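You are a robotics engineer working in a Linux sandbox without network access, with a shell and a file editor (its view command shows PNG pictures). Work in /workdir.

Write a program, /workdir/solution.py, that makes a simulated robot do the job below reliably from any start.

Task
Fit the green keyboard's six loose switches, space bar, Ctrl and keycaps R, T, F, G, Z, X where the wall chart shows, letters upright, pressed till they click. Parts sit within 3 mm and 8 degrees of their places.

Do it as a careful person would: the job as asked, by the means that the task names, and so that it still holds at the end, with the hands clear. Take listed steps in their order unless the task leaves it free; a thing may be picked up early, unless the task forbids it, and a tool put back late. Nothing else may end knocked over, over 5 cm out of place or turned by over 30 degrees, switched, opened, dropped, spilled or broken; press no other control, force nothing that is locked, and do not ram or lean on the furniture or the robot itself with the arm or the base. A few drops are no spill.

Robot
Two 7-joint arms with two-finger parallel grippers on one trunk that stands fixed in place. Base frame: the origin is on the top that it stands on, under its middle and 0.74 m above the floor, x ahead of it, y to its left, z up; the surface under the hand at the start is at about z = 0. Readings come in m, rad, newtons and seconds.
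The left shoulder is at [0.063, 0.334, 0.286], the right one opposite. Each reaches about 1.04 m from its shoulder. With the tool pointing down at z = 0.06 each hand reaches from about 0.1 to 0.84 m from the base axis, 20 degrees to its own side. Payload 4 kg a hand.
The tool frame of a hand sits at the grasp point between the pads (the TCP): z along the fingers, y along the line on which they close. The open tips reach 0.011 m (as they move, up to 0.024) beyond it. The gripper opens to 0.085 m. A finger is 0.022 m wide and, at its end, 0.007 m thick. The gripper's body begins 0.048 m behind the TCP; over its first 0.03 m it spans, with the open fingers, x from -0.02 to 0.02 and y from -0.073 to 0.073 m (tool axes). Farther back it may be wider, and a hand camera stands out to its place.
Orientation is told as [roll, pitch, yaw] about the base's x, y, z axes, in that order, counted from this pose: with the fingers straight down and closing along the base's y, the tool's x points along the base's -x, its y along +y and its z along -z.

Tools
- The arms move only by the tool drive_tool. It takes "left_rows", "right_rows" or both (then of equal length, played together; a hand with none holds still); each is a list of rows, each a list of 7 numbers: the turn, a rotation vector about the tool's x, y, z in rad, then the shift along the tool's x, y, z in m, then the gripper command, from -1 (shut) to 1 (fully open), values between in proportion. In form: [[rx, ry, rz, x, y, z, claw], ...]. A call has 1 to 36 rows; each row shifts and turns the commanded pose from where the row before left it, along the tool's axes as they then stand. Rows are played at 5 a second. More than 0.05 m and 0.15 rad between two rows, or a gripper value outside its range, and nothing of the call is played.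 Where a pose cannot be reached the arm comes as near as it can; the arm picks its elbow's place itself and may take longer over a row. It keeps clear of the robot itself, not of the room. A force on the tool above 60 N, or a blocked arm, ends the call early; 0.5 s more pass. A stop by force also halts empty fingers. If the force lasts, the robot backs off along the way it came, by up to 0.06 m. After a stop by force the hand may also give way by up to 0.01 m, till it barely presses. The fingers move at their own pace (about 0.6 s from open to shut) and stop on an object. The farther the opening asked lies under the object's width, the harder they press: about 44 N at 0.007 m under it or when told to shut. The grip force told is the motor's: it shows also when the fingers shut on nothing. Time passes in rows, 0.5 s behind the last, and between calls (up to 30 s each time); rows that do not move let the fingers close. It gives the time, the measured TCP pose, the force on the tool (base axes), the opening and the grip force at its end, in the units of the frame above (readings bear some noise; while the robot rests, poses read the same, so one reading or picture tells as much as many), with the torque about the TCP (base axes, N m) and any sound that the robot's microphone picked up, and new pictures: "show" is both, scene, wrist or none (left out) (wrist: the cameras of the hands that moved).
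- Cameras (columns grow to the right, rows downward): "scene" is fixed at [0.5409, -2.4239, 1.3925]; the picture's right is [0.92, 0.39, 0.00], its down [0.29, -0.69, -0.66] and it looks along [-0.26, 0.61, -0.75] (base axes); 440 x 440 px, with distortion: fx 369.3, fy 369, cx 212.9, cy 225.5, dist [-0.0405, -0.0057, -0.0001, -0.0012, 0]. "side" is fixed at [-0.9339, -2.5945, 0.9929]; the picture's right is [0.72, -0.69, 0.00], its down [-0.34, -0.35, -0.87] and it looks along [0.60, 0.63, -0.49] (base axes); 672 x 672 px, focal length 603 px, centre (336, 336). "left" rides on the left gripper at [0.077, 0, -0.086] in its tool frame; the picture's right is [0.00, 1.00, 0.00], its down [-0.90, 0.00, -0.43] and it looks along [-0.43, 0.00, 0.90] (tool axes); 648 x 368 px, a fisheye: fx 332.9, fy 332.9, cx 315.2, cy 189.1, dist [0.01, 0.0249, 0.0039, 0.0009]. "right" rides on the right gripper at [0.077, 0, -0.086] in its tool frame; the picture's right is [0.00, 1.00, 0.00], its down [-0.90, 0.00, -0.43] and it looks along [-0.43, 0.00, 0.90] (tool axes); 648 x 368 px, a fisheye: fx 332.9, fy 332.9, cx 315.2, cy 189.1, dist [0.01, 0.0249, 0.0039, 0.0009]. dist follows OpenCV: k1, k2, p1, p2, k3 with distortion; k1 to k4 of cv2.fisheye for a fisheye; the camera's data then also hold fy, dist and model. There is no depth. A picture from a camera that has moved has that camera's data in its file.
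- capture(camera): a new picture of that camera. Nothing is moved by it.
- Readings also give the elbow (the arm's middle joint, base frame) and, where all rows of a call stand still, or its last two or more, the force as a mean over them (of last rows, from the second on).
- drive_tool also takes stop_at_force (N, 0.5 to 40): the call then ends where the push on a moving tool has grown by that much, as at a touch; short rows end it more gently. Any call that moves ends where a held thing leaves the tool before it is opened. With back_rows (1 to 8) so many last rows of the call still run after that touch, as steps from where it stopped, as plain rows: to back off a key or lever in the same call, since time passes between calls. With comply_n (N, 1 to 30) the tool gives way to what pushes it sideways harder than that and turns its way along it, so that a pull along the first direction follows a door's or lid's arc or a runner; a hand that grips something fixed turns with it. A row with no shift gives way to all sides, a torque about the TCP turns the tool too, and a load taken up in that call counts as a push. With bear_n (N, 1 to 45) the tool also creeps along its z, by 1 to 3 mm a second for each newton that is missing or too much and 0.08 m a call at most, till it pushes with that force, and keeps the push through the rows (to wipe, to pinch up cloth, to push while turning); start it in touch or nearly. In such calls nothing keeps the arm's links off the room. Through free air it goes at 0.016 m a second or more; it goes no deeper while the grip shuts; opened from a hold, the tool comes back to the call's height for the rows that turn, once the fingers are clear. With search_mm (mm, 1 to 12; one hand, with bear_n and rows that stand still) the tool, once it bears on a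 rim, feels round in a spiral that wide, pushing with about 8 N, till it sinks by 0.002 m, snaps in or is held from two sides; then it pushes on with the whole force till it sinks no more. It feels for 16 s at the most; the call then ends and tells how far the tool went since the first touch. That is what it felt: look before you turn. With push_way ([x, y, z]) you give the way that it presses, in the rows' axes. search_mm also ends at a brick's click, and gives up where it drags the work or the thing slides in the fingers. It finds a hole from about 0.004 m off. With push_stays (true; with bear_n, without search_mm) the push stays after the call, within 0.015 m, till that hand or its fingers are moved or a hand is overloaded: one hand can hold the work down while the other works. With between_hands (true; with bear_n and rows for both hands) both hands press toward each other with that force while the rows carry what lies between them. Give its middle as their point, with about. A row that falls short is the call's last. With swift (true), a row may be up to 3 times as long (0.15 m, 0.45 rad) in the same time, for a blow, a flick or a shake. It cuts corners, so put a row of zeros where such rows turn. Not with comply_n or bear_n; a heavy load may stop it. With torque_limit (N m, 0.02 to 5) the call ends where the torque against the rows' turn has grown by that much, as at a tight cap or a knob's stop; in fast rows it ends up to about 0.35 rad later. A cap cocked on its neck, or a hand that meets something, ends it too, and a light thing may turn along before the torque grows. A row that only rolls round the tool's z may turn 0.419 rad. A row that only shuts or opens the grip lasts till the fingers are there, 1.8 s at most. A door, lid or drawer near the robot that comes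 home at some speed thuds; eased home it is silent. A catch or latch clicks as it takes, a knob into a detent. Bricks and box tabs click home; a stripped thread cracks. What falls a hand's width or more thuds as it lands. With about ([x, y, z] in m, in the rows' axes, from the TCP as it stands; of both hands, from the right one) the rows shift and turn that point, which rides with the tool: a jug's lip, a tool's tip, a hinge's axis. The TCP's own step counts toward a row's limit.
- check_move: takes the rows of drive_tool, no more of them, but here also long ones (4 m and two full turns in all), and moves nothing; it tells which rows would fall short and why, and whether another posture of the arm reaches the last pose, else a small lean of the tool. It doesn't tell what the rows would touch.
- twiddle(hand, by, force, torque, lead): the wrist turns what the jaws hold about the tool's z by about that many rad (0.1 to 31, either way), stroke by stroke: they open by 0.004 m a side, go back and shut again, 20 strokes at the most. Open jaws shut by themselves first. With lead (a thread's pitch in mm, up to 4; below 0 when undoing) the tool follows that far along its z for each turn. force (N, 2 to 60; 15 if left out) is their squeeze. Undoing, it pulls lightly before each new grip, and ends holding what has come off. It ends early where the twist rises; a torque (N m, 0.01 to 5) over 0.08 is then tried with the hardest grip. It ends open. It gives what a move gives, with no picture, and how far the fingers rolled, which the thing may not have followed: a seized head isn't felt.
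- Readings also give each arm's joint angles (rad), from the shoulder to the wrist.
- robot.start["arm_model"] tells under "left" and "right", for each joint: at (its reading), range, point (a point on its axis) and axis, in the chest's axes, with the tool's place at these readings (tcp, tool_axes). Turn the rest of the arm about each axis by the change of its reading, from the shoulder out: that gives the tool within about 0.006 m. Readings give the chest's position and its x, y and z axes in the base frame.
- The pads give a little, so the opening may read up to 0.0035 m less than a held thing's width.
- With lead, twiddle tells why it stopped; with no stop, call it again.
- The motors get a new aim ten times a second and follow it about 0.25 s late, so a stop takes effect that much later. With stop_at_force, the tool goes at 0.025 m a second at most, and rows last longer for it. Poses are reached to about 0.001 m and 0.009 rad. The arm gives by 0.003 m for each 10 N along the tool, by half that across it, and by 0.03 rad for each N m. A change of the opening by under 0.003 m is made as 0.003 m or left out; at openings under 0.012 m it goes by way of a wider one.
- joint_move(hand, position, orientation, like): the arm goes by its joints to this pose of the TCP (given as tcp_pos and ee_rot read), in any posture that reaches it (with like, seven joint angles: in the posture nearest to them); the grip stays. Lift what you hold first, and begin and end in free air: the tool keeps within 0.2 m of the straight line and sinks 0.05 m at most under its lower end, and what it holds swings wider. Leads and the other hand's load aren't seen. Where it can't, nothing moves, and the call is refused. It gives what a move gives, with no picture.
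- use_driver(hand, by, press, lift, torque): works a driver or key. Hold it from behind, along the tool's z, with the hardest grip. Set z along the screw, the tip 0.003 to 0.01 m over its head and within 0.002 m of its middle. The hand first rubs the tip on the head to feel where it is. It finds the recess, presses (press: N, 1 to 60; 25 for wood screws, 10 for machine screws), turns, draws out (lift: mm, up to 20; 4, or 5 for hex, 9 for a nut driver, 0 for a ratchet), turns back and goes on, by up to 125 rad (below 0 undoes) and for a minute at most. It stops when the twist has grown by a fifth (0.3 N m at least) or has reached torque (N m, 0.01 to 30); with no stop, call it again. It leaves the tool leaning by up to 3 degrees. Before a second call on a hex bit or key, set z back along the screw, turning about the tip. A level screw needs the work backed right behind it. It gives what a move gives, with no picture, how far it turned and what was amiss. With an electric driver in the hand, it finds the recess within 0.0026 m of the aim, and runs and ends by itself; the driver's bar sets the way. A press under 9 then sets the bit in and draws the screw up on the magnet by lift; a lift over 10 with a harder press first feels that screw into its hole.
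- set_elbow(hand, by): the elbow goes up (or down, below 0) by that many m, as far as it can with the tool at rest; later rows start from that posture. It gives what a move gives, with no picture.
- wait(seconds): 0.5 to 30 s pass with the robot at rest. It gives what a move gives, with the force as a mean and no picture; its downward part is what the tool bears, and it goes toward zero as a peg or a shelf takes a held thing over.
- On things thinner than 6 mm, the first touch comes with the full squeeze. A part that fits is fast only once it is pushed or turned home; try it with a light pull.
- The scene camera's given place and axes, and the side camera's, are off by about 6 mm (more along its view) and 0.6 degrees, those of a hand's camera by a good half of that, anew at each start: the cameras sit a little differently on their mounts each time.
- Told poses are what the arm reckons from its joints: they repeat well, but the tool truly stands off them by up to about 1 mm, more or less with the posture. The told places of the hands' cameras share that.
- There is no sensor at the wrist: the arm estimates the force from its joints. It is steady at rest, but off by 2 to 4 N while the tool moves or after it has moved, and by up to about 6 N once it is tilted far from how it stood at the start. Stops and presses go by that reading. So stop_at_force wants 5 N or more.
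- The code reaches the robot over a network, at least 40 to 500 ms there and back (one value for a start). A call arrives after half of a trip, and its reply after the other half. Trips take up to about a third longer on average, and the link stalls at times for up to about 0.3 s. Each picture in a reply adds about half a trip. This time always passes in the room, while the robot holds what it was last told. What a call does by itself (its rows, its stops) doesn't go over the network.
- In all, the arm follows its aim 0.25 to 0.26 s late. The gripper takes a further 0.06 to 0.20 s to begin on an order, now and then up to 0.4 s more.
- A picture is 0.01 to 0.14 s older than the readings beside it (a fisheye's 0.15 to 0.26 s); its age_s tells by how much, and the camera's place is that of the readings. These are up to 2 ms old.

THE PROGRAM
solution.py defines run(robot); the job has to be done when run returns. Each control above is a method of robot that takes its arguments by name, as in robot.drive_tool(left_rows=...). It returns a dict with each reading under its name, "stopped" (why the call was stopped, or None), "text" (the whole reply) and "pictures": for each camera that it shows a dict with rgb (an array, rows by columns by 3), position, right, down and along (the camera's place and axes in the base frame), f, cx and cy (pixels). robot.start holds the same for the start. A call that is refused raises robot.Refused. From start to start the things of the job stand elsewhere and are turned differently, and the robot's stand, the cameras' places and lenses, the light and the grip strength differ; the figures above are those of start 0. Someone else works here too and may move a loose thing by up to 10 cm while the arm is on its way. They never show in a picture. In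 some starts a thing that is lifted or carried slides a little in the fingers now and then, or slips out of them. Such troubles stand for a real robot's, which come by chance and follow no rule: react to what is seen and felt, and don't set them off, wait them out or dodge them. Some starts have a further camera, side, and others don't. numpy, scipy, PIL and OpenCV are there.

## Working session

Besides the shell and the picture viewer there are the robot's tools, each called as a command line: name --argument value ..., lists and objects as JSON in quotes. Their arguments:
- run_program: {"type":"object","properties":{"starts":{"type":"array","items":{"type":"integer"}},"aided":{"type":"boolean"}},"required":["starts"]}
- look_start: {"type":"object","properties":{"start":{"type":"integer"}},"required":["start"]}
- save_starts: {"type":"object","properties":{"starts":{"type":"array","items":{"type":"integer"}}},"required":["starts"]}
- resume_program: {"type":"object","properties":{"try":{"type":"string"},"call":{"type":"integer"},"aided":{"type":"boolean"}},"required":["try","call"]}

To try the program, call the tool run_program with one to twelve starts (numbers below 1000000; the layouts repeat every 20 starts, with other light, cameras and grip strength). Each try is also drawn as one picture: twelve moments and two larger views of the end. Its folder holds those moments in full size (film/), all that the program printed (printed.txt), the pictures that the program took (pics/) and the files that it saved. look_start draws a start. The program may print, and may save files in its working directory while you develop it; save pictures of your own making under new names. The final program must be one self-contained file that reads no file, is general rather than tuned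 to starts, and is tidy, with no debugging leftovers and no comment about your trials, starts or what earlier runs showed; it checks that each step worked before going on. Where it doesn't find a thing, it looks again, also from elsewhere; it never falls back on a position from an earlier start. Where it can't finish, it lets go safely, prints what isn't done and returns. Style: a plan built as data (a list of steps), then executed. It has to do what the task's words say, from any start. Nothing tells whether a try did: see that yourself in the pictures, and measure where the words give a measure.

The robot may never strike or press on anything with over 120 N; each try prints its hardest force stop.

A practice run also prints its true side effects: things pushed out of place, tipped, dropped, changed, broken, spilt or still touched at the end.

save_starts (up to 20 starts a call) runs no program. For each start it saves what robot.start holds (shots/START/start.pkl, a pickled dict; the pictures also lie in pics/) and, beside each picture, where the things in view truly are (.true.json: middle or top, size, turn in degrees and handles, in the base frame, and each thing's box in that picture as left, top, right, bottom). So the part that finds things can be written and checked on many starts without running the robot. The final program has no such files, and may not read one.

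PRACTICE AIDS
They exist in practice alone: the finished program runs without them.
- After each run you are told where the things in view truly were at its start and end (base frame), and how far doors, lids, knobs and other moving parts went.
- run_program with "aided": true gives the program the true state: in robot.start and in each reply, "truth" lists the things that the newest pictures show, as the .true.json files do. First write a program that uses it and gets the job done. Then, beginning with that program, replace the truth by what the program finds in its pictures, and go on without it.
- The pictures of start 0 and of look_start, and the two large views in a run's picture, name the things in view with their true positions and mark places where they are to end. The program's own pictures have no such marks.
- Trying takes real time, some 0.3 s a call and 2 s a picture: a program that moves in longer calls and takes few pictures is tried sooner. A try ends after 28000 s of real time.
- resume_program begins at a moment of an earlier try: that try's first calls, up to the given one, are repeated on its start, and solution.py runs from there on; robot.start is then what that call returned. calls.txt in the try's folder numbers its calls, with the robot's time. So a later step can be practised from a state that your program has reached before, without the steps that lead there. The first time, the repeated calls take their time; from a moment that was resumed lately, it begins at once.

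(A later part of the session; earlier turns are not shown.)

```bash
cd /workdir; cat > base.py <<'EOF'
import numpy as np, pickle, cv2
from scipy.spatial.transform import Rotation as Rot

DOWN = np.diag([-1.0, 1.0, -1.0])
def orient(roll=0, pitch=0, yaw=0):
    return Rot.from_euler('xyz', [roll, pitch, yaw]).as_matrix() @ DOWN

class Hand:
    def __init__(s, robot, side):
        s.robot, s.side = robot, side
        s.last = robot.start
        s.p = np.array(robot.start[side + '_tcp_pos']); s.R = orient(*robot.start[side + '_ee_rot']); s.claw = 1.0
    def rows(s, p, R, claw, step=0.04, turn=0.14):
        rv = Rot.from_matrix(s.R.T @ R).as_rotvec()
        n = int(max(1, np.ceil(np.linalg.norm(p - s.p) / step), np.ceil(np.linalg.norm(rv) / turn)))
        out = []
        for i in range(n):
            Ri = s.R @ Rot.from_rotvec(rv * i / n).as_matrix()
            out.append([*map(float, rv / n), *map(float, Ri.T @ (p - s.p) / n), claw])
        return out
    def go(s, p=None, R=None, claw=None, step=0.04, still=1, **kw):
        p = s.p if p is None else np.array(p, float); R = s.R if R is None else R; claw = s.claw if claw is None else claw
        rows = s.rows(p, R, claw, step) + [[0]*6+[claw]]*still
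        while rows:
            r = s.robot.drive_tool(**{s.side + '_rows': rows[:36]}, **kw); rows = rows[36:]
        s.p, s.R, s.claw, s.last = p, R, claw, r
        print(s.side, 'go', np.round(p, 4), '->', r[s.side + '_tcp_pos'], r[s.side + '_ee_rot'], r['stopped'], r[s.side + '_contact_force'], r[s.side + '_opening'], r[s.side+'_joint angles'])
        return r
LOG = []
def keep(r, tag=''):
    LOG.append((tag, {k: v for k, v in r.items()})); pickle.dump(LOG, open('log.pkl', 'wb'))
EOF
cat > ex.py <<'EOF'
def run(robot):
    h = Hand(robot, 'right')
    r = h.go([0.30, -0.05, 0.25], orient(), show='wrist'); keep(r); print(r['text']); print(r.get('truth'))
    r = h.go([0.30, 0.05, 0.15], orient(), show='wrist'); keep(r)
    r = h.go([0.29, 0.09, 0.08], orient(), show='wrist'); keep(r)
    r = h.go([0.29, 0.16, 0.08], orient(), show='wrist'); keep(r); print(r.get('truth'))
    r = h.go([0.41, 0.04, 0.08], orient(), show='wrist'); keep(r)
    r = h.go([0.40, 0.18, 0.08], orient(), show='wrist'); keep(r)
    r = h.go([0.40, 0.0, 0.2], orient())
    r = h.go([0.50, 0.0, 0.2], orient(pitch=-1.2), show='both'); keep(r)
    r = h.go([0.60, 0.0, 0.2], orient(pitch=-1.2), show='both'); keep(r)
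EOF
cat base.py ex.py > solution.py
```

```text
(no output)
```

run_program --starts '[0]' --aided true

```text
start 0: the program ran to its end; ended at 16 s after 9 calls; force stops 0; side effects: none; picture: runs/002_start0/film.png
truly, at the start (base frame, m): red key switch middle [0.388, 0.069, 0.01], turned -118.0 degrees; red key switch middle [0.392, 0.035, 0.01], turned -96.0 degrees; red key switch middle [0.398, 0.003, 0.01], turned -85.0 degrees; red key switch middle [0.42, 0.073, 0.01], turned -69.0 degrees; brown key switch middle [0.424, 0.042, 0.01], turned -72.0 degrees; brown key switch middle [0.429, 0.006, 0.01], turned -74.0 degrees; letter keycap middle [0.384, 0.22, 0.009], turned -73.0 degrees; letter keycap middle [0.38, 0.184, 0.009], turned -99.0 degrees; letter keycap middle [0.379, 0.151, 0.009], turned -78.0 degrees; letter keycap middle [0.419, 0.217, 0.009], turned -93.0 degrees; letter keycap middle [0.417, 0.182, 0.009], turned -77.0 degrees; letter keycap middle [0.413, 0.146, 0.009], turned -84.0 degrees; space bar middle [0.442, -0.115, 0.005], turned -39.0 degrees; control keycap middle [0.331, -0.145, 0.005], turned 2.0 degrees; kettle lid middle [0.611, 0.404, 0.215], turned to -0.0 degrees (shut 0.0, open 82.0); kettle middle [0.61, 0.376, 0.114], turned -90.0 degrees
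truly, at the end (base frame, m): red key switch middle [0.388, 0.069, 0.01], turned -118.0 degrees; red key switch middle [0.392, 0.035, 0.01], turned -96.0 degrees; red key switch middle [0.398, 0.003, 0.01], turned -85.0 degrees; red key switch middle [0.42, 0.073, 0.01], turned -69.0 degrees; brown key switch middle [0.424, 0.042, 0.01], turned -72.0 degrees; brown key switch middle [0.429, 0.006, 0.01], turned -74.0 degrees; letter keycap middle [0.384, 0.22, 0.009], turned -73.0 degrees; letter keycap middle [0.38, 0.184, 0.009], turned -99.0 degrees; letter keycap middle [0.379, 0.151, 0.009], turned -78.0 degrees; letter keycap middle [0.419, 0.217, 0.009], turned -93.0 degrees; letter keycap middle [0.417, 0.182, 0.009], turned -77.0 degrees; letter keycap middle [0.413, 0.146, 0.009], turned -84.0 degrees; space bar middle [0.442, -0.115, 0.005], turned -39.0 degrees; control keycap middle [0.331, -0.145, 0.005], turned 2.0 degrees; kettle lid middle [0.611, 0.404, 0.215], turned to -0.0 degrees (shut 0.0, open 82.0); keycap middle [0.515, 0.0, 0.028], turned -81.0 degrees
truly, parts that move: kettle lid turns from 0 (shut) to 82 (open) degrees: -0 at the start, -0 to -0 on the way, -0 at the end; letter o key socket slides from 0 (shut) to 0 (open) mm: -0 at the start, -0 to -0 on the way, -0 at the end; switch stem slides from 0 (shut) to 3 (open) mm: -0 at the start, -0 to -0 on the way, -0 at the end
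004, 0.015]}, {'name': 'brown key switch', 'centre': [0.424, 0.042, 0.01], 'size': [0.016, 0.016, 0.011], 'yaw': -72.0, 'tilt': 0, 'foot_top_z': [0.004, 0.015]}, {'name': 'brown key switch', 'centre': [0.429, 0.006, 0.01], 'size': [0.016, 0.016, 0.011], 'yaw': -74.0, 'tilt': 0, 'foot_top_z': [0.004, 0.015]}, {'name': 'letter keycap', 'centre': [0.384, 0.22, 0.009], 'size': [0.016, 0.016, 0.01], 'yaw': -73.0, 'tilt': 0, 'foot_top_z': [0.004, 0.014]}, {'name': 'letter keycap', 'centre': [0.38, 0.184, 0.009], 'size': [0.016, 0.016, 0.01], 'yaw': -99.0, 'tilt': 0, 'foot_top_z': [0.004, 0.014]}, {'name': 'letter keycap', 'centre': [0.379, 0.151, 0.009], 'size': [0.016, 0.016, 0.01], 'yaw': -78.0, 'tilt': 0, 'foot_top_z': [0.004, 0.014]}, {'name': 'letter keycap', 'centre': [0.419, 0.217, 0.009], 'size': [0.016, 0.016, 0.01], 'yaw': -93.0, 'tilt': 0, 'foot_top_z': [0.004, 0.014]}, {'name': 'letter keycap', 'centre': [0.417, 0.182, 0.009], 'size': [0.016, 0.016, 0.01], 'yaw': -77.0, 'tilt': 0, 'foot_top_z': [0.004, 0.014]}, {'name': 'letter keycap', 'centre': [0.413, 0.146, 0.009], 'size': [0.016, 0.016, 0.01], 'yaw': -84.0, 'tilt': 0, 'foot_top_z': [0.004, 0.014]}, {'name': 'space bar', 'centre': [0.442, -0.115, 0.005], 'size': [0.116, 0.022, 0.01], 'yaw': -39.0, 'tilt': 0, 'foot_top_z': [0.0, 0.01]}, {'name': 'control keycap', 'centre': [0.331, -0.145, 0.005], 'size': [0.022, 0.017, 0.01], 'yaw': 2.0, 'tilt': 0, 'foot_top_z': [0.0, 0.01]}, {'name': 'letter keycap', 'centre': [0.29, 0.167, 0.028], 'size': [0.017, 0.017, 0.01], 'yaw': -90.0, 'tilt': 0, 'foot_top_z': [0.023, 0.033]}, {'name': 'letter keycap', 'centre': [0.271, 0.161, 0.028], 'size': [0.017, 0.017, 0.01], 'yaw': -90.0, 'tilt': 0, 'foot_top_z': [0.023, 0.033]}]
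right go [0.41 0.04 0.08] -> [0.4104, 0.0399, 0.08] [0.0, 0.002, 0.0] None [0.3, -1.7, 0.4] 0.0851 [0.576, 0.764, -0.386, 1.58, 0.347, 0.867, 2.049]
right go [0.4  0.18 0.08] -> [0.3997, 0.1798, 0.0804] [-0.002, 0.0, 0.0] None [0.2, -0.6, 1.2] 0.0851 [0.81, 0.965, -0.38, 1.126, 0.347, 1.112, 1.948]
right go [0.4 0.  0.2] -> [0.4002, -0.0001, 0.1998] [0.0, 0.0, 0.0] None [0.6, -0.4, 0.2] 0.0851 [0.473, 0.534, -0.457, 1.564, 0.253, 1.103, 2.152]
right go [0.5 0.  0.2] -> [0.4992, 0.0001, 0.2] [-0.003, -1.203, 0.007] None [2.9, -4.7, 1.2] 0.0851 [1.236, 0.688, 0.133, 2.149, 1.868, 1.012, 0.291]
right go [0.6 0.  0.2] -> [0.6006, 0.0002, 0.2006] [-0.005, -1.203, 0.005] None [1.9, -4.1, 0.4] 0.0851 [1.044, 0.74, 0.182, 1.974, 2.021, 0.866, 0.358]
```

```bash
cd /workdir; ls -R runs/002_start0; cat runs/002_start0/calls.txt; cut -c1-600 runs/002_start0/printed.txt
```

```text
runs/002_start0:
calls.txt
film
film.png
log.pkl
pics
printed.txt
solution.py

runs/002_start0/film:
00_0s.png
01_0s.png
02_6s.png
03_6s.png
04_11s.png
05_11s.png
06_14s.png
07_14s.png
08_16s.png
09_16s.png
10_16s.png
11_16s.png

runs/002_start0/pics:
000_left.json
000_left.png
000_right.json
000_right.png
000_scene.json
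000_scene.png
000_side.json
000_side.png
001_right.json
001_right.png
002_right.json
002_right.png
003_right.json
003_right.png
004_right.json
004_right.png
006_right.json
006_right.png
007_right.json
007_right.png
010_right.json
010_right.png
010_scene.json
010_scene.png
011_right.json
011_right.png
011_scene.json
011_scene.png
1 1.6 s drive_tool
2 3.2 s drive_tool
3 4.6 s drive_tool
4 5.8 s drive_tool
5 7.6 s drive_tool
6 9.3 s drive_tool
7 11.3 s drive_tool
8 14.2 s drive_tool
9 15.7 s drive_tool
right go [ 0.3  -0.05  0.25] -> [0.2996, -0.0496, 0.2501] [0.0, 0.0, 0.0] None [2.1, -0.5, -0.7] 0.0851 [0.463, 0.244, -0.492, 1.805, 0.127, 1.124, 2.143]
time: 1.6
left_tcp_pos: [0.5038, 0.373, 0.2811]
left_ee_rot: [0.0, 0.0, -0.002]
left_contact_force: [0.0, 0.0, -0.1]
left_ft_torque: [-0.02, 0.0, 0.02]
left_opening: 0.0851
left_grip_force: 0.1
left_joint angles: [0.63, 0.527, 1.169, 1.539, -0.489, 1.4, -2.566]
left_elbow: [0.2411, 0.21, 0.647]
right_tcp_pos: [0.2996, -0.0496, 0.2501]
right_ee_rot: [0.0, 0.0, 0.0]
right_contact_force: [2.1, -0.5, -0.7]
right_ft_torque: [0.05, 0.28, -0.01]
right_opening: 0.0851
right_grip_force: 0.1
right_joint angles: [0.463, 0.244, -0.492, 1.805, 0.127, 1.124, 2.143]
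right_elbow: [0.1511, -0.291, 0.6952]
right joints allow a turn about the tool's z of: [5.411, -2.094]
chest position: [-0.0002, 0.0001, 0.2859]
chest axes: [[1.0, 0.0, 0.0], [0.0, 1.0, 0.0], [0.0, 0.0, 1.0]]
[{'name': 'red key switch', 'centre': [0.388, 0.069, 0.01], 'size': [0.016, 0.016, 0.011], 'yaw': -118.0, 'tilt': 0, 'foot_top_z': [0.004, 0.015]}, {'name': 'red key switch', 'centre': [0.392, 0.035, 0.01], 'size': [0.016, 0.016, 0.011], 'yaw': -96.0, 'tilt': 0, 'foot_top_z': [0.004, 0.015]}, {'name': 'red key switch', 'centre': [0.398, 0.003, 0.01], 'size': [0.016, 0.016, 0.011], 'yaw': -85.0, 'tilt': 0, 'foot_top_z': [0.004, 0.015]}, {'name': 'red key switch', 'centre': [0.42, 0.073, 0.01], 'size': [0.016, 0.016, 0.011], 'yaw': -69.0, 'tilt': 0, 'foot_top_z': [0.004, 0.015]}, {'name': 'brown
right go [0.3  0.05 0.15] -> [0.2995, 0.0509, 0.1497] [-0.002, 0.0, 0.0] None [0.8, -2.2, 1.5] 0.0851 [0.705, 0.555, -0.45, 1.721, 0.29, 0.934, 1.871]
right go [0.29 0.09 0.08] -> [0.2898, 0.0905, 0.0793] [-0.002, 0.0, 0.0] None [0.1, -2.4, 0.5] 0.0851 [0.831, 0.71, -0.374, 1.693, 0.339, 0.803, 1.782]
right go [0.29 0.16 0.08] -> [0.29, 0.1603, 0.0801] [-0.002, 0.0, 0.0] None [0.7, -1.6, -0.1] 0.0851 [0.918, 0.82, -0.375, 1.452, 0.339, 0.935, 1.754]
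[{'name': 'red key switch', 'centre': [0.388, 0.069, 0.01], 'size': [0.016, 0.016, 0.011], 'yaw': -118.0, 'tilt': 0, 'foot_top_z': [0.004, 0.015]}, {'name': 'red key switch', 'centre': [0.392, 0.035, 0.01], 'size': [0.016, 0.016, 0.011], 'yaw': -96.0, 'tilt': 0, 'foot_top_z': [0.004, 0.015]}, {'name': 'red key switch', 'centre': [0.398, 0.003, 0.01], 'size': [0.016, 0.016, 0.011], 'yaw': -85.0, 'tilt': 0, 'foot_top_z': [0.004, 0.015]}, {'name': 'red key switch', 'centre': [0.42, 0.073, 0.01], 'size': [0.016, 0.016, 0.011], 'yaw': -69.0, 'tilt': 0, 'foot_top_z': [0.004, 0.015]}, {'name': 'brown
right go [0.41 0.04 0.08] -> [0.4104, 0.0399, 0.08] [0.0, 0.002, 0.0] None [0.3, -1.7, 0.4] 0.0851 [0.576, 0.764, -0.386, 1.58, 0.347, 0.867, 2.049]
right go [0.4  0.18 0.08] -> [0.3997, 0.1798, 0.0804] [-0.002, 0.0, 0.0] None [0.2, -0.6, 1.2] 0.0851 [0.81, 0.965, -0.38, 1.126, 0.347, 1.112, 1.948]
right go [0.4 0.  0.2] -> [0.4002, -0.0001, 0.1998] [0.0, 0.0, 0.0] None [0.6, -0.4, 0.2] 0.0851 [0.473, 0.534, -0.457, 1.564, 0.253, 1.103, 2.152]
right go [0.5 0.  0.2] -> [0.4992, 0.0001, 0.2] [-0.003, -1.203, 0.007] None [2.9, -4.7, 1.2] 0.0851 [1.236, 0.688, 0.133, 2.149, 1.868, 1.012, 0.291]
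right go [0.6 0.  0.2] -> [0.6006, 0.0002, 0.2006] [-0.005, -1.203, 0.005] None [1.9, -4.1, 0.4] 0.0851 [1.044, 0.74, 0.182, 1.974, 2.021, 0.866, 0.358]
```

View /workdir/runs/002_start0/film.png

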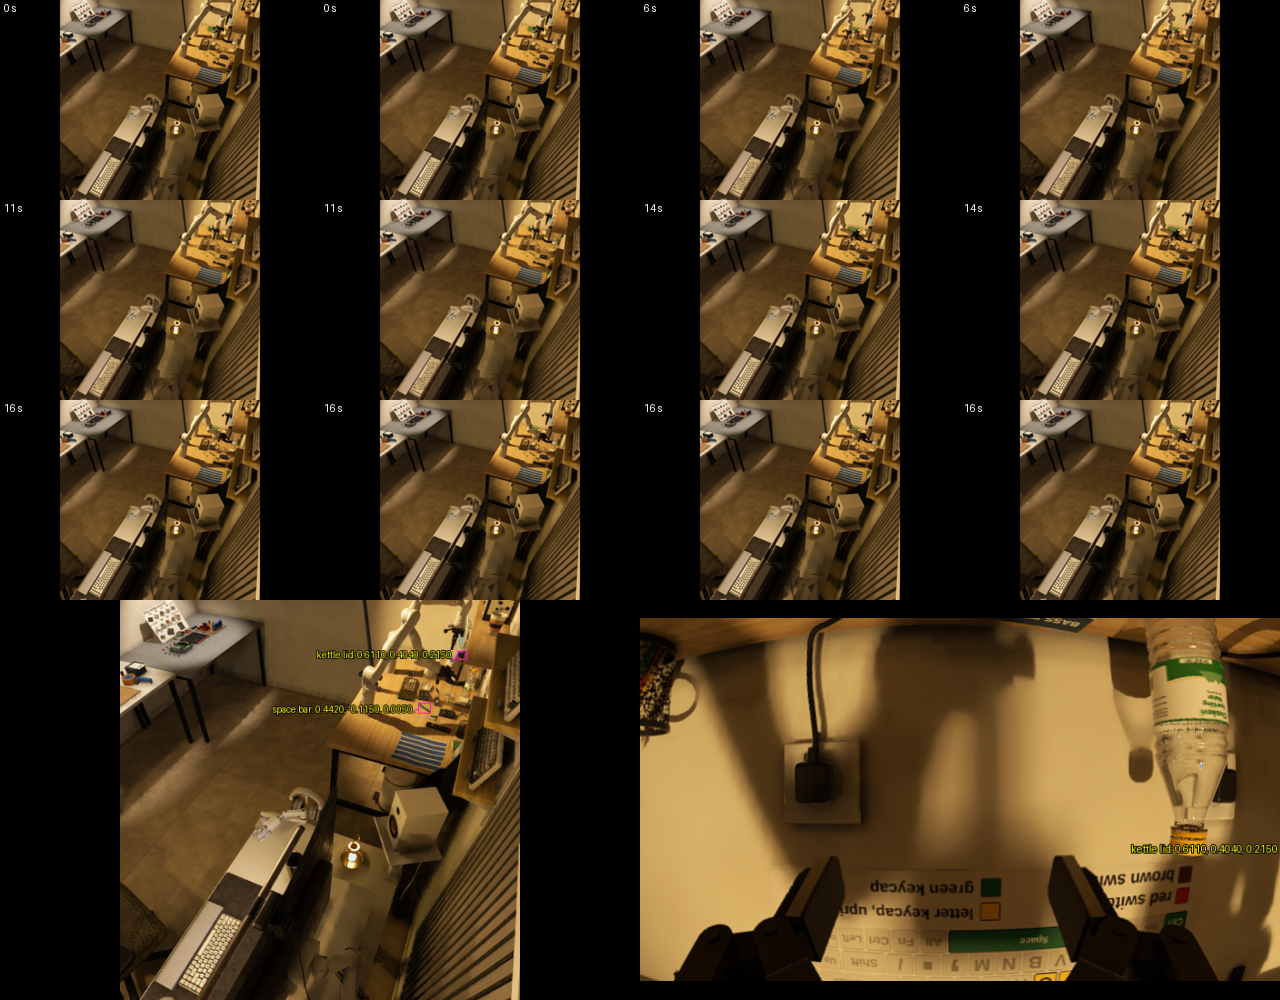

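```bash
cd /workdir; cat > mos.py <<'EOF'
import sys
from PIL import Image, ImageDraw
def mos(files,out,cols=2,scale=1.5,rot=False,crop=None):
    ims=[Image.open(f).convert('RGB') for f in files]
    if crop: ims=[im.crop(crop) for im in ims]
    if rot: ims=[im.rotate(180) for im in ims]
    ims=[im.resize((int(im.width*scale),int(im.height*scale)),Image.BICUBIC) for im in ims]
    w,h=max(i.width for i in ims),max(i.height for i in ims)
    W=Image.new('RGB',(w*cols,h*((len(ims)+cols-1)//cols)))
    for i,im in enumerate(ims):
        ImageDraw.Draw(im).text((3,3),'/'.join(files[i].split('/')[-3::2]),fill=(0,255,255))
        W.paste(im,((i%cols)*w,(i//cols)*h))
    W.save(out)
if __name__=='__main__':
    mos(sys.argv[4:],sys.argv[1],int(sys.argv[2]),float(sys.argv[3]))
EOF
python3 mos.py v/a.png 2 1.5 runs/002_start0/pics/00[1-7]_right.png
```

```text
(no output)
```

View /workdir/v/a.png

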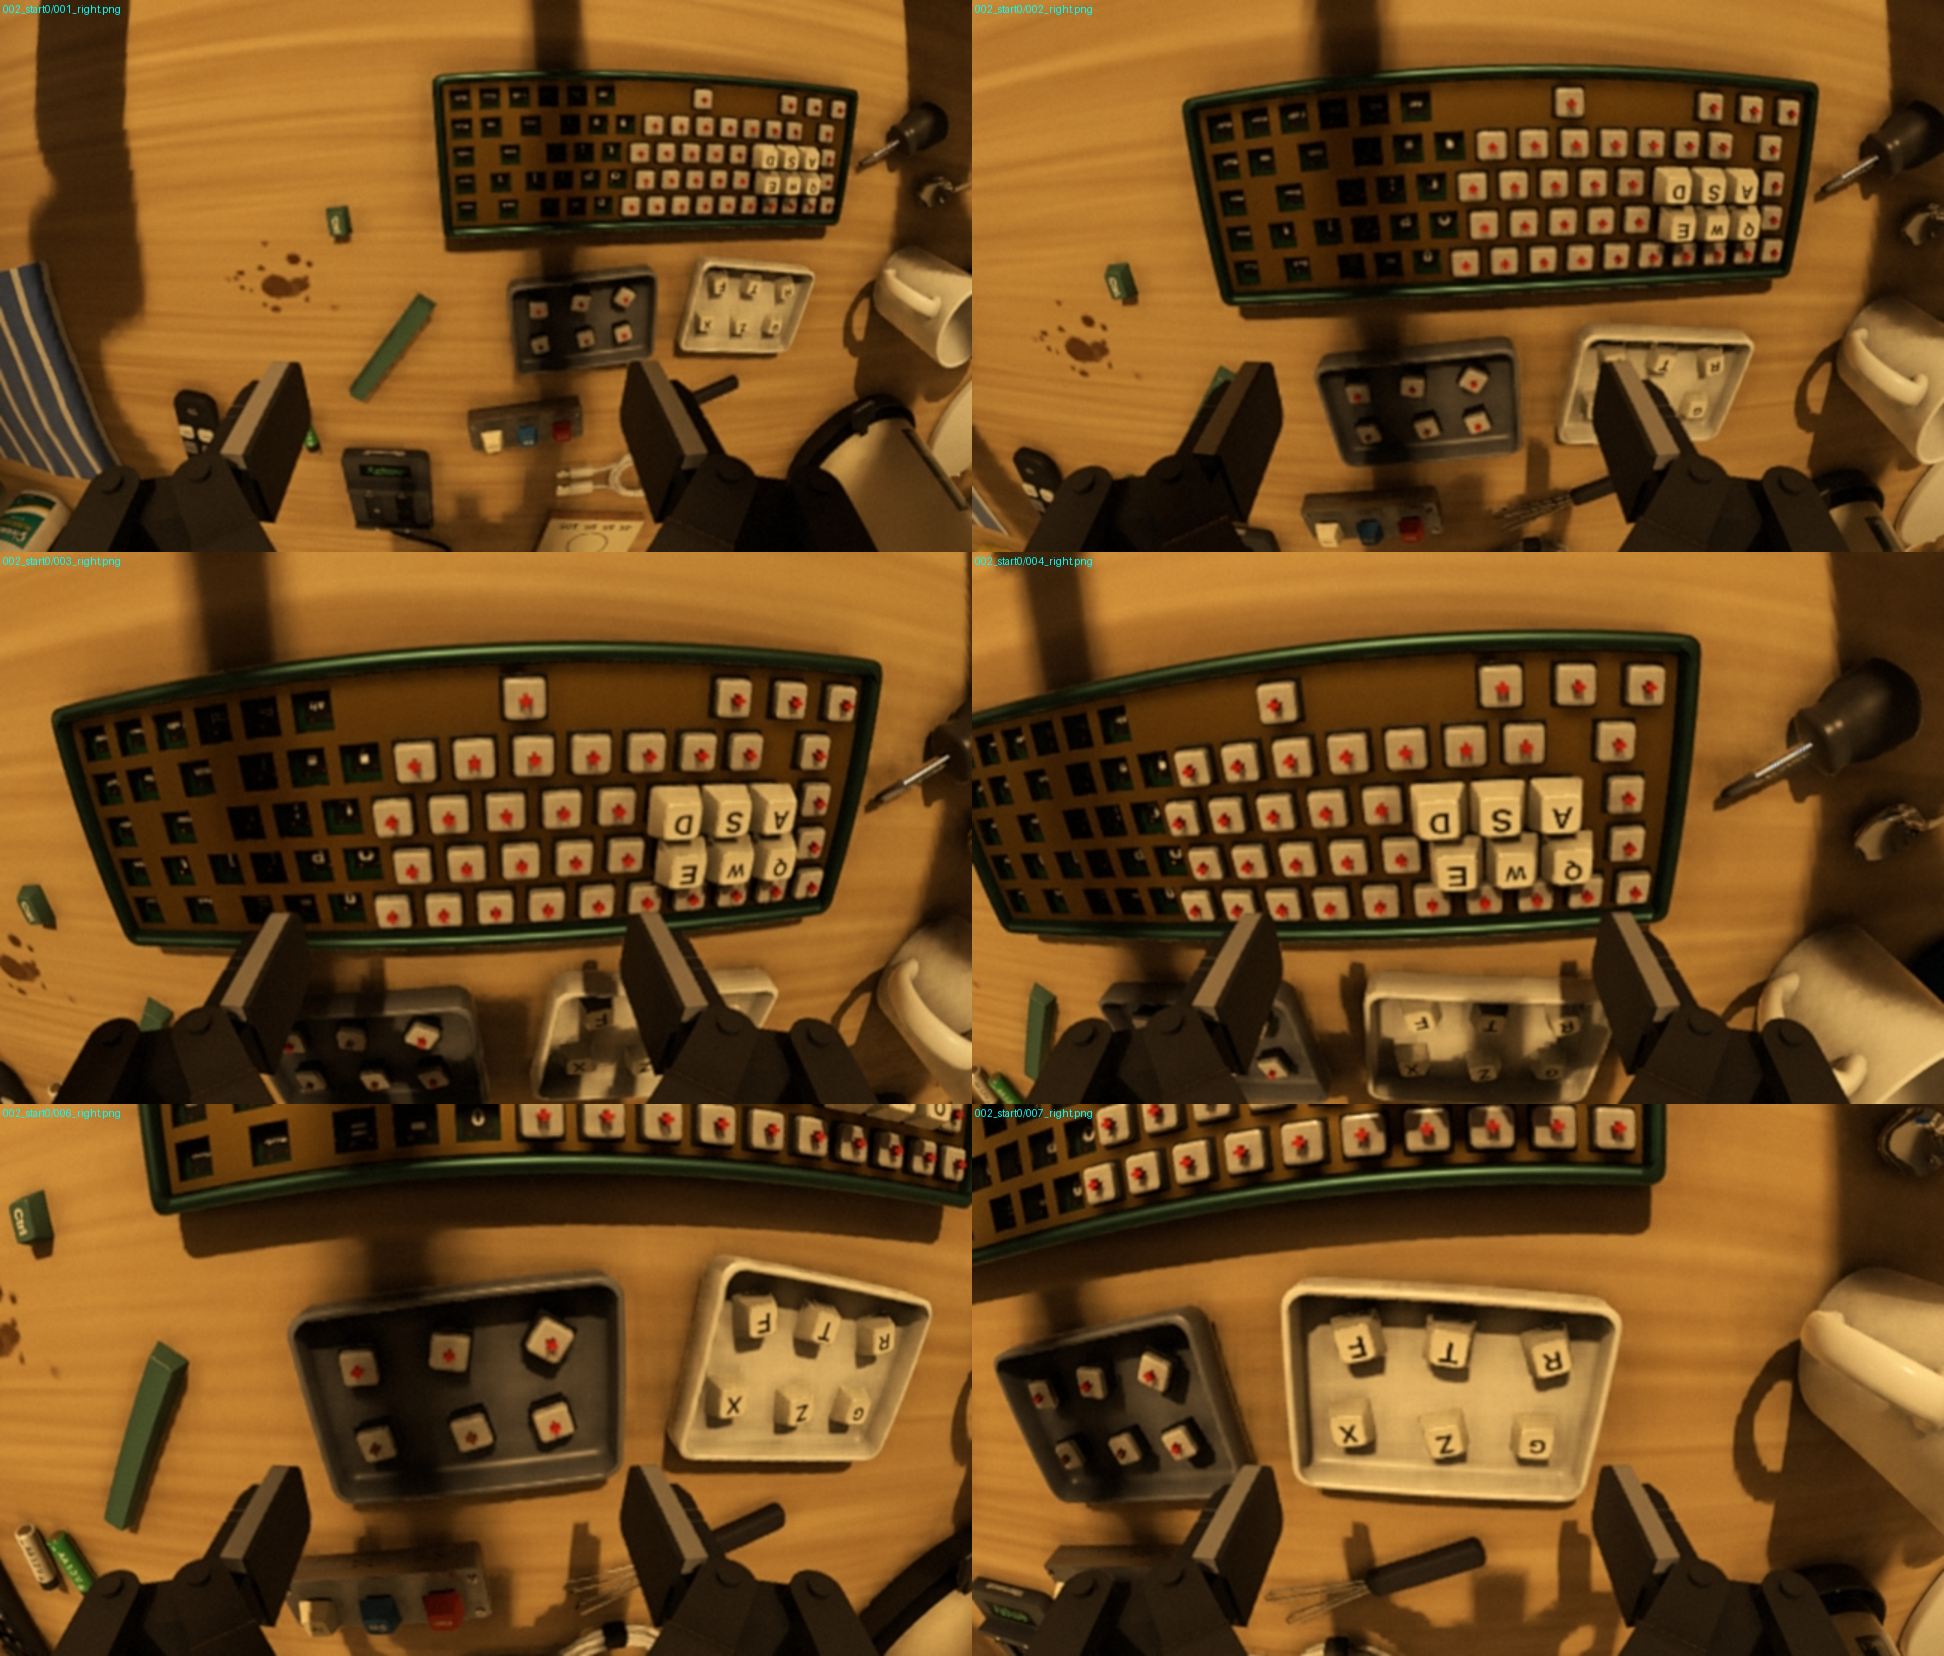

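```bash
cd /workdir; cat > ex.py <<'EOF'
def run(robot):
    h = Hand(robot, 'right')
    r = h.go([0.30, 0.0, 0.25], orient(), show='wrist'); keep(r)
    r = h.go([0.30, 0.03, 0.12], orient(), show='wrist'); keep(r)
    r = h.go([0.40, 0.0, 0.3], orient())
    r = h.go([0.47, 0.05, 0.36], orient(pitch=-1.1), show='wrist'); keep(r)
    r = h.go([0.55, 0.05, 0.34], orient(pitch=-1.2), show='wrist'); keep(r)
EOF
cat base.py ex.py > solution.py
```

```text
(no output)
```

run_program --starts '[0,1,2,5]'

```text
start 0: the program ran to its end; ended at 9 s after 5 calls; force stops 0; side effects: none; picture: runs/003_start0/film.png
truly, at the start (base frame, m): red key switch middle [0.388, 0.069, 0.01], turned -118.0 degrees; red key switch middle [0.392, 0.035, 0.01], turned -96.0 degrees; red key switch middle [0.398, 0.003, 0.01], turned -85.0 degrees; red key switch middle [0.42, 0.073, 0.01], turned -69.0 degrees; brown key switch middle [0.424, 0.042, 0.01], turned -72.0 degrees; brown key switch middle [0.429, 0.006, 0.01], turned -74.0 degrees; letter keycap middle [0.384, 0.22, 0.009], turned -73.0 degrees; letter keycap middle [0.38, 0.184, 0.009], turned -99.0 degrees; letter keycap middle [0.379, 0.151, 0.009], turned -78.0 degrees; letter keycap middle [0.419, 0.217, 0.009], turned -93.0 degrees; letter keycap middle [0.417, 0.182, 0.009], turned -77.0 degrees; letter keycap middle [0.413, 0.146, 0.009], turned -84.0 degrees; space bar middle [0.442, -0.115, 0.005], turned -39.0 degrees; control keycap middle [0.331, -0.145, 0.005], turned 2.0 degrees; kettle lid middle [0.611, 0.404, 0.215], turned to -0.0 degrees (shut 0.0, open 82.0); kettle middle [0.61, 0.376, 0.114], turned -90.0 degrees
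truly, at the end (base frame, m): red key switch middle [0.388, 0.069, 0.01], turned -118.0 degrees; red key switch middle [0.392, 0.035, 0.01], turned -96.0 degrees; red key switch middle [0.398, 0.003, 0.01], turned -85.0 degrees; red key switch middle [0.42, 0.073, 0.01], turned -69.0 degrees; brown key switch middle [0.424, 0.042, 0.01], turned -72.0 degrees; brown key switch middle [0.429, 0.006, 0.01], turned -74.0 degrees; letter keycap middle [0.384, 0.22, 0.009], turned -73.0 degrees; letter keycap middle [0.38, 0.184, 0.009], turned -99.0 degrees; letter keycap middle [0.379, 0.151, 0.009], turned -78.0 degrees; letter keycap middle [0.419, 0.217, 0.009], turned -93.0 degrees; letter keycap middle [0.417, 0.182, 0.009], turned -77.0 degrees; letter keycap middle [0.413, 0.146, 0.009], turned -84.0 degrees; space bar middle [0.442, -0.115, 0.005], turned -39.0 degrees; control keycap middle [0.331, -0.145, 0.005], turned 2.0 degrees; kettle lid middle [0.611, 0.404, 0.215], turned to -0.0 degrees (shut 0.0, open 82.0); kettle middle [0.61, 0.376, 0.114], turned -90.0 degrees
truly, parts that move: kettle lid turns from 0 (shut) to 82 (open) degrees: -0 at the start, -0 to -0 on the way, -0 at the end; letter p key socket slides from 0 (shut) to 0 (open) mm: -0 at the start, -0 to -0 on the way, -0 at the end; open bracket key socket slides from 0 (shut) to 0 (open) mm: -0 at the start, -0 to -0 on the way, -0 at the end
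right go [0.3  0.   0.25] -> [0.2997, 0.0004, 0.2499] [-0.002, 0.0, 0.0] None [2.4, -1.5, -0.6] 0.0851 [0.579, 0.335, -0.485, 1.688, 0.169, 1.161, 2.032]
right go [0.3  0.03 0.12] -> [0.3003, 0.0306, 0.1202] [-0.002, 0.002, 0.0] None [0.7, -1.6, 1.2] 0.0851 [0.705, 0.564, -0.4, 1.815, 0.288, 0.822, 1.894]
right go [0.4 0.  0.3] -> [0.3998, 0.0002, 0.3005] [0.0, 0.0, 0.0] None [-0.3, -1.2, 0.0] 0.0851 [0.476, 0.447, -0.466, 1.353, 0.199, 1.386, 2.204]
right go [0.47 0.05 0.36] -> [0.4701, 0.05, 0.3598] [0.0, -1.103, 0.0] None [2.2, -4.6, -0.1] 0.0851 [1.052, 0.368, -0.237, 1.822, 1.393, 1.127, 1.084]
right go [0.55 0.05 0.34] -> [0.5501, 0.0498, 0.3397] [-0.011, -1.197, 0.005] None [2.6, -5.1, -0.7] 0.0851 [0.995, 0.487, -0.122, 1.801, 1.609, 1.023, 0.951]

start 1: the program ran to its end; ended at 11 s after 5 calls; force stops 0; side effects: none; picture: runs/003_start1/film.png
truly, at the start (base frame, m): red key switch middle [0.394, 0.019, 0.01], turned -123.0 degrees; red key switch middle [0.395, -0.016, 0.01], turned -101.0 degrees; red key switch middle [0.399, -0.048, 0.01], turned -90.0 degrees; red key switch middle [0.426, 0.02, 0.01], turned -73.0 degrees; brown key switch middle [0.428, -0.011, 0.01], turned -76.0 degrees; brown key switch middle [0.43, -0.047, 0.01], turned -79.0 degrees; letter keycap middle [0.382, 0.187, 0.009], turned -65.0 degrees; letter keycap middle [0.383, 0.151, 0.009], turned -91.0 degrees; letter keycap middle [0.385, 0.118, 0.009], turned -70.0 degrees; letter keycap middle [0.416, 0.189, 0.009], turned -85.0 degrees; letter keycap middle [0.42, 0.154, 0.009], turned -70.0 degrees; letter keycap middle [0.42, 0.118, 0.009], turned -76.0 degrees; space bar middle [0.383, -0.214, 0.005], turned 96.0 degrees; control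 keycap middle [0.274, -0.163, 0.005], turned -98.0 degrees; kettle lid middle [0.611, 0.354, 0.215], turned to -0.0 degrees (shut 0.0, open 82.0); keycap middle [0.52, -0.08, 0.028], turned -81.0 degrees
truly, at the end (base frame, m): red key switch middle [0.394, 0.019, 0.01], turned -123.0 degrees; red key switch middle [0.395, -0.016, 0.01], turned -101.0 degrees; red key switch middle [0.399, -0.048, 0.01], turned -90.0 degrees; red key switch middle [0.426, 0.02, 0.01], turned -73.0 degrees; brown key switch middle [0.428, -0.011, 0.01], turned -76.0 degrees; brown key switch middle [0.43, -0.047, 0.01], turned -79.0 degrees; letter keycap middle [0.382, 0.187, 0.009], turned -65.0 degrees; letter keycap middle [0.383, 0.151, 0.009], turned -91.0 degrees; letter keycap middle [0.385, 0.118, 0.009], turned -70.0 degrees; letter keycap middle [0.416, 0.189, 0.009], turned -85.0 degrees; letter keycap middle [0.42, 0.154, 0.009], turned -70.0 degrees; letter keycap middle [0.42, 0.118, 0.009], turned -76.0 degrees; space bar middle [0.383, -0.214, 0.005], turned 96.0 degrees; control keycap middle [0.274, -0.163, 0.005], turned -98.0 degrees; kettle lid middle [0.611, 0.354, 0.215], turned to -0.0 degrees (shut 0.0, open 82.0); lid middle [0.71, 0.15, 0.21], turned -90.0 degrees
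truly, parts that move: kettle lid turns from 0 (shut) to 82 (open) degrees: -0 at the start, -0 to -0 on the way, -0 at the end; letter o key socket slides from 0 (shut) to 0 (open) mm: -0 at the start, -0 to -0 on the way, -0 at the end
right go [0.3  0.   0.25] -> [0.2992, 0.0, 0.2502] [0.002, -0.002, -0.003] None [0.4, 0.0, -1.1] 0.0853 [0.49, 0.354, -0.611, 1.688, 0.218, 1.166, 1.981]
right go [0.3  0.03 0.12] -> [0.3002, 0.0297, 0.1199] [0.002, 0.0, -0.003] None [0.7, -1.1, -0.1] 0.0853 [0.621, 0.586, -0.525, 1.819, 0.382, 0.836, 1.805]
right go [0.4 0.  0.3] -> [0.3999, -0.0003, 0.3003] [0.004, 0.0, -0.003] None [0.1, 0.8, -0.6] 0.0853 [0.403, 0.466, -0.585, 1.354, 0.253, 1.393, 2.155]
right go [0.47 0.05 0.36] -> [0.4703, 0.0499, 0.36] [0.007, -1.1, -0.009] None [-0.6, 2.2, -0.2] 0.0853 [0.976, 0.379, -0.339, 1.817, 1.412, 1.161, 1.079]
right go [0.55 0.05 0.34] -> [0.5502, 0.0493, 0.3401] [0.0, -1.199, -0.005] None [-1.7, 3.2, -0.3] 0.0853 [0.904, 0.496, -0.25, 1.801, 1.642, 1.077, 0.949]

start 2: the program ran to its end; ended at 11 s after 5 calls; force stops 0; side effects: none; picture: runs/003_start2/film.png
truly, at the start (base frame, m): red key switch middle [0.332, 0.058, 0.01], turned -121.0 degrees; red key switch middle [0.334, 0.023, 0.01], turned -100.0 degrees; red key switch middle [0.337, -0.009, 0.01], turned -89.0 degrees; red key switch middle [0.364, 0.059, 0.01], turned -72.0 degrees; brown key switch middle [0.366, 0.029, 0.01], turned -75.0 degrees; brown key switch middle [0.369, -0.007, 0.01], turned -77.0 degrees; letter keycap middle [0.341, 0.223, 0.009], turned -72.0 degrees; letter keycap middle [0.338, 0.187, 0.009], turned -98.0 degrees; letter keycap middle [0.337, 0.155, 0.009], turned -77.0 degrees; letter keycap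 middle [0.376, 0.221, 0.009], turned -92.0 degrees; letter keycap middle [0.375, 0.186, 0.009], turned -77.0 degrees; letter keycap middle [0.371, 0.15, 0.009], turned -83.0 degrees; space bar middle [0.264, -0.179, 0.005], turned 64.0 degrees; control keycap middle [0.188, -0.232, 0.005], turned -57.0 degrees; kettle lid middle [0.561, 0.404, 0.215], turned to -0.0 degrees (shut 0.0, open 82.0); keycap middle [0.47, -0.03, 0.028], turned -81.0 degrees
truly, at the end (base frame, m): red key switch middle [0.332, 0.058, 0.01], turned -121.0 degrees; red key switch middle [0.334, 0.023, 0.01], turned -100.0 degrees; red key switch middle [0.337, -0.009, 0.01], turned -89.0 degrees; red key switch middle [0.364, 0.059, 0.01], turned -72.0 degrees; brown key switch middle [0.366, 0.029, 0.01], turned -75.0 degrees; brown key switch middle [0.369, -0.007, 0.01], turned -77.0 degrees; letter keycap middle [0.341, 0.223, 0.009], turned -72.0 degrees; letter keycap middle [0.338, 0.187, 0.009], turned -98.0 degrees; letter keycap middle [0.337, 0.155, 0.009], turned -77.0 degrees; letter keycap middle [0.376, 0.221, 0.009], turned -92.0 degrees; letter keycap middle [0.375, 0.186, 0.009], turned -77.0 degrees; letter keycap middle [0.371, 0.15, 0.009], turned -83.0 degrees; space bar middle [0.264, -0.179, 0.005], turned 64.0 degrees; control keycap middle [0.188, -0.232, 0.005], turned -57.0 degrees; kettle lid middle [0.561, 0.404, 0.215], turned to -0.0 degrees (shut 0.0, open 82.0); lid middle [0.66, 0.2, 0.21], turned -90.0 degrees
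truly, parts that move: kettle lid turns from 0 (shut) to 82 (open) degrees: -0 at the start, -0 to -0 on the way, -0 at the end; equals key socket slides from 0 (shut) to 0 (open) mm: -0 at the start, -0 to -0 on the way, -0 at the end; minus key socket slides from 0 (shut) to 0 (open) mm: -0 at the start, -0 to -0 on the way, -0 at the end; zero key socket slides from 0 (shut) to 0 (open) mm: -0 at the start, -0 to -0 on the way, -0 at the end
right go [0.3  0.   0.25] -> [0.3002, -0.0001, 0.2502] [0.0, -0.002, 0.0] None [-0.1, -0.2, -1.3] 0.0852 [0.744, 0.307, -0.258, 1.695, 0.086, 1.15, 2.115]
right go [0.3  0.03 0.12] -> [0.3003, 0.0302, 0.1197] [-0.002, 0.0, 0.0] None [-0.9, 0.4, -0.2] 0.0852 [0.831, 0.538, -0.215, 1.822, 0.152, 0.799, 2.019]
right go [0.4 0.  0.3] -> [0.4009, 0.0006, 0.3002] [0.001, 0.0, 0.0] None [-0.7, 0.4, 0.1] 0.0852 [0.627, 0.419, -0.218, 1.358, 0.089, 1.372, 2.297]
right go [0.47 0.05 0.36] -> [0.4708, 0.05, 0.36] [0.001, -1.099, 0.002] None [-0.8, 0.4, -0.7] 0.0852 [1.239, 0.351, 0.016, 1.831, 1.335, 1.031, 1.11]
right go [0.55 0.05 0.34] -> [0.5503, 0.0499, 0.3391] [0.007, -1.199, -0.006] None [-0.8, 0.1, -0.8] 0.0852 [1.145, 0.478, 0.093, 1.813, 1.571, 0.923, 0.937]

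start 5: the program ran to its end; ended at 10 s after 5 calls; force stops 0; side effects: none; picture: runs/003_start5/film.png
truly, at the start (base frame, m): red key switch middle [0.335, -0.026, 0.01], turned -115.0 degrees; red key switch middle [0.341, -0.061, 0.01], turned -93.0 degrees; red key switch middle [0.349, -0.092, 0.01], turned -82.0 degrees; red key switch middle [0.367, -0.021, 0.01], turned -65.0 degrees; brown key switch middle [0.373, -0.051, 0.01], turned -68.0 degrees; brown key switch middle [0.38, -0.087, 0.01], turned -71.0 degrees; letter keycap middle [0.327, 0.175, 0.009], turned -68.0 degrees; letter keycap middle [0.327, 0.139, 0.009], turned -94.0 degrees; letter keycap middle [0.328, 0.106, 0.009], turned -73.0 degrees; letter keycap middle [0.362, 0.175, 0.009], turned -88.0 degrees; letter keycap middle [0.364, 0.14, 0.009], turned -73.0 degrees; letter keycap middle [0.362, 0.104, 0.009], turned -79.0 degrees; space bar middle [0.245, -0.249, 0.005], turned -45.0 degrees; control keycap middle [0.319, -0.165, 0.005], turned 132.0 degrees; kettle lid middle [0.561, 0.355, 0.215], turned to -0.0 degrees (shut 0.0, open 82.0); kettle middle [0.56, 0.327, 0.114], turned -90.0 degrees
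truly, at the end (base frame, m): red key switch middle [0.335, -0.026, 0.01], turned -115.0 degrees; red key switch middle [0.341, -0.061, 0.01], turned -93.0 degrees; red key switch middle [0.349, -0.092, 0.01], turned -82.0 degrees; red key switch middle [0.367, -0.021, 0.01], turned -65.0 degrees; brown key switch middle [0.373, -0.051, 0.01], turned -68.0 degrees; brown key switch middle [0.38, -0.087, 0.01], turned -71.0 degrees; letter keycap middle [0.327, 0.175, 0.009], turned -68.0 degrees; letter keycap middle [0.327, 0.139, 0.009], turned -94.0 degrees; letter keycap middle [0.328, 0.106, 0.009], turned -73.0 degrees; letter keycap middle [0.362, 0.175, 0.009], turned -88.0 degrees; letter keycap middle [0.364, 0.14, 0.009], turned -73.0 degrees; letter keycap middle [0.362, 0.104, 0.009], turned -79.0 degrees; space bar middle [0.245, -0.249, 0.005], turned -45.0 degrees; control keycap middle [0.319, -0.165, 0.005], turned 132.0 degrees; kettle lid middle [0.561, 0.355, 0.215], turned to -0.0 degrees (shut 0.0, open 82.0); lid middle [0.66, 0.15, 0.21], turned -90.0 degrees
truly, parts that move: kettle lid turns from 0 (shut) to 82 (open) degrees: -0 at the start, -0 to -0 on the way, -0 at the end; switch stem slides from 0 (shut) to 3 (open) mm: -0 at the start, -0 to -0 on the way, -0 at the end
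right go [0.3  0.   0.25] -> [0.2993, -0.0005, 0.2502] [-0.002, -0.002, 0.0] None [0.4, -0.5, -0.2] 0.0853 [0.368, 0.4, -0.799, 1.682, 0.307, 1.19, 1.894]
right go [0.3  0.03 0.12] -> [0.2998, 0.0292, 0.1195] [-0.002, 0.0, -0.002] None [-1.4, -1.6, -0.2] 0.0853 [0.532, 0.628, -0.672, 1.815, 0.499, 0.874, 1.7]
right go [0.4 0.  0.3] -> [0.4, -0.0001, 0.3002] [0.0, -0.002, -0.002] None [-0.7, -1.4, 1.1] 0.0853 [0.305, 0.513, -0.778, 1.349, 0.358, 1.421, 2.072]
right go [0.47 0.05 0.36] -> [0.47, 0.05, 0.36] [0.0, -1.1, 0.003] None [-1.7, -1.2, -0.4] 0.0853 [0.864, 0.398, -0.494, 1.817, 1.45, 1.218, 1.072]
right go [0.55 0.05 0.34] -> [0.55, 0.0499, 0.3402] [-0.009, -1.199, 0.005] None [-1.4, -2.2, -1.0] 0.0853 [0.805, 0.517, -0.398, 1.796, 1.676, 1.15, 0.96]
```

```bash
cd /workdir; ls runs/003_start0/pics; python3 -c "
from mos import *
import glob
fs=[]
for s in [0,1,2,5]:
    fs+=sorted(glob.glob(f'runs/003_start{s}/pics/*_right.png'))[-2:]
mos(fs,'v/a.png',2,1.5,rot=True)
fs=[]
for s in [0,1,2,5]:
    fs+=sorted(glob.glob(f'runs/003_start{s}/pics/*_right.png'))[1:3]
mos(fs,'v/b.png',2,1.5,rot=True)
"
```

```text
000_left.json
000_left.png
000_right.json
000_right.png
000_scene.json
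000_scene.png
000_side.json
000_side.png
001_right.json
001_right.png
002_right.json
002_right.png
005_right.json
005_right.png
006_right.json
006_right.png
```

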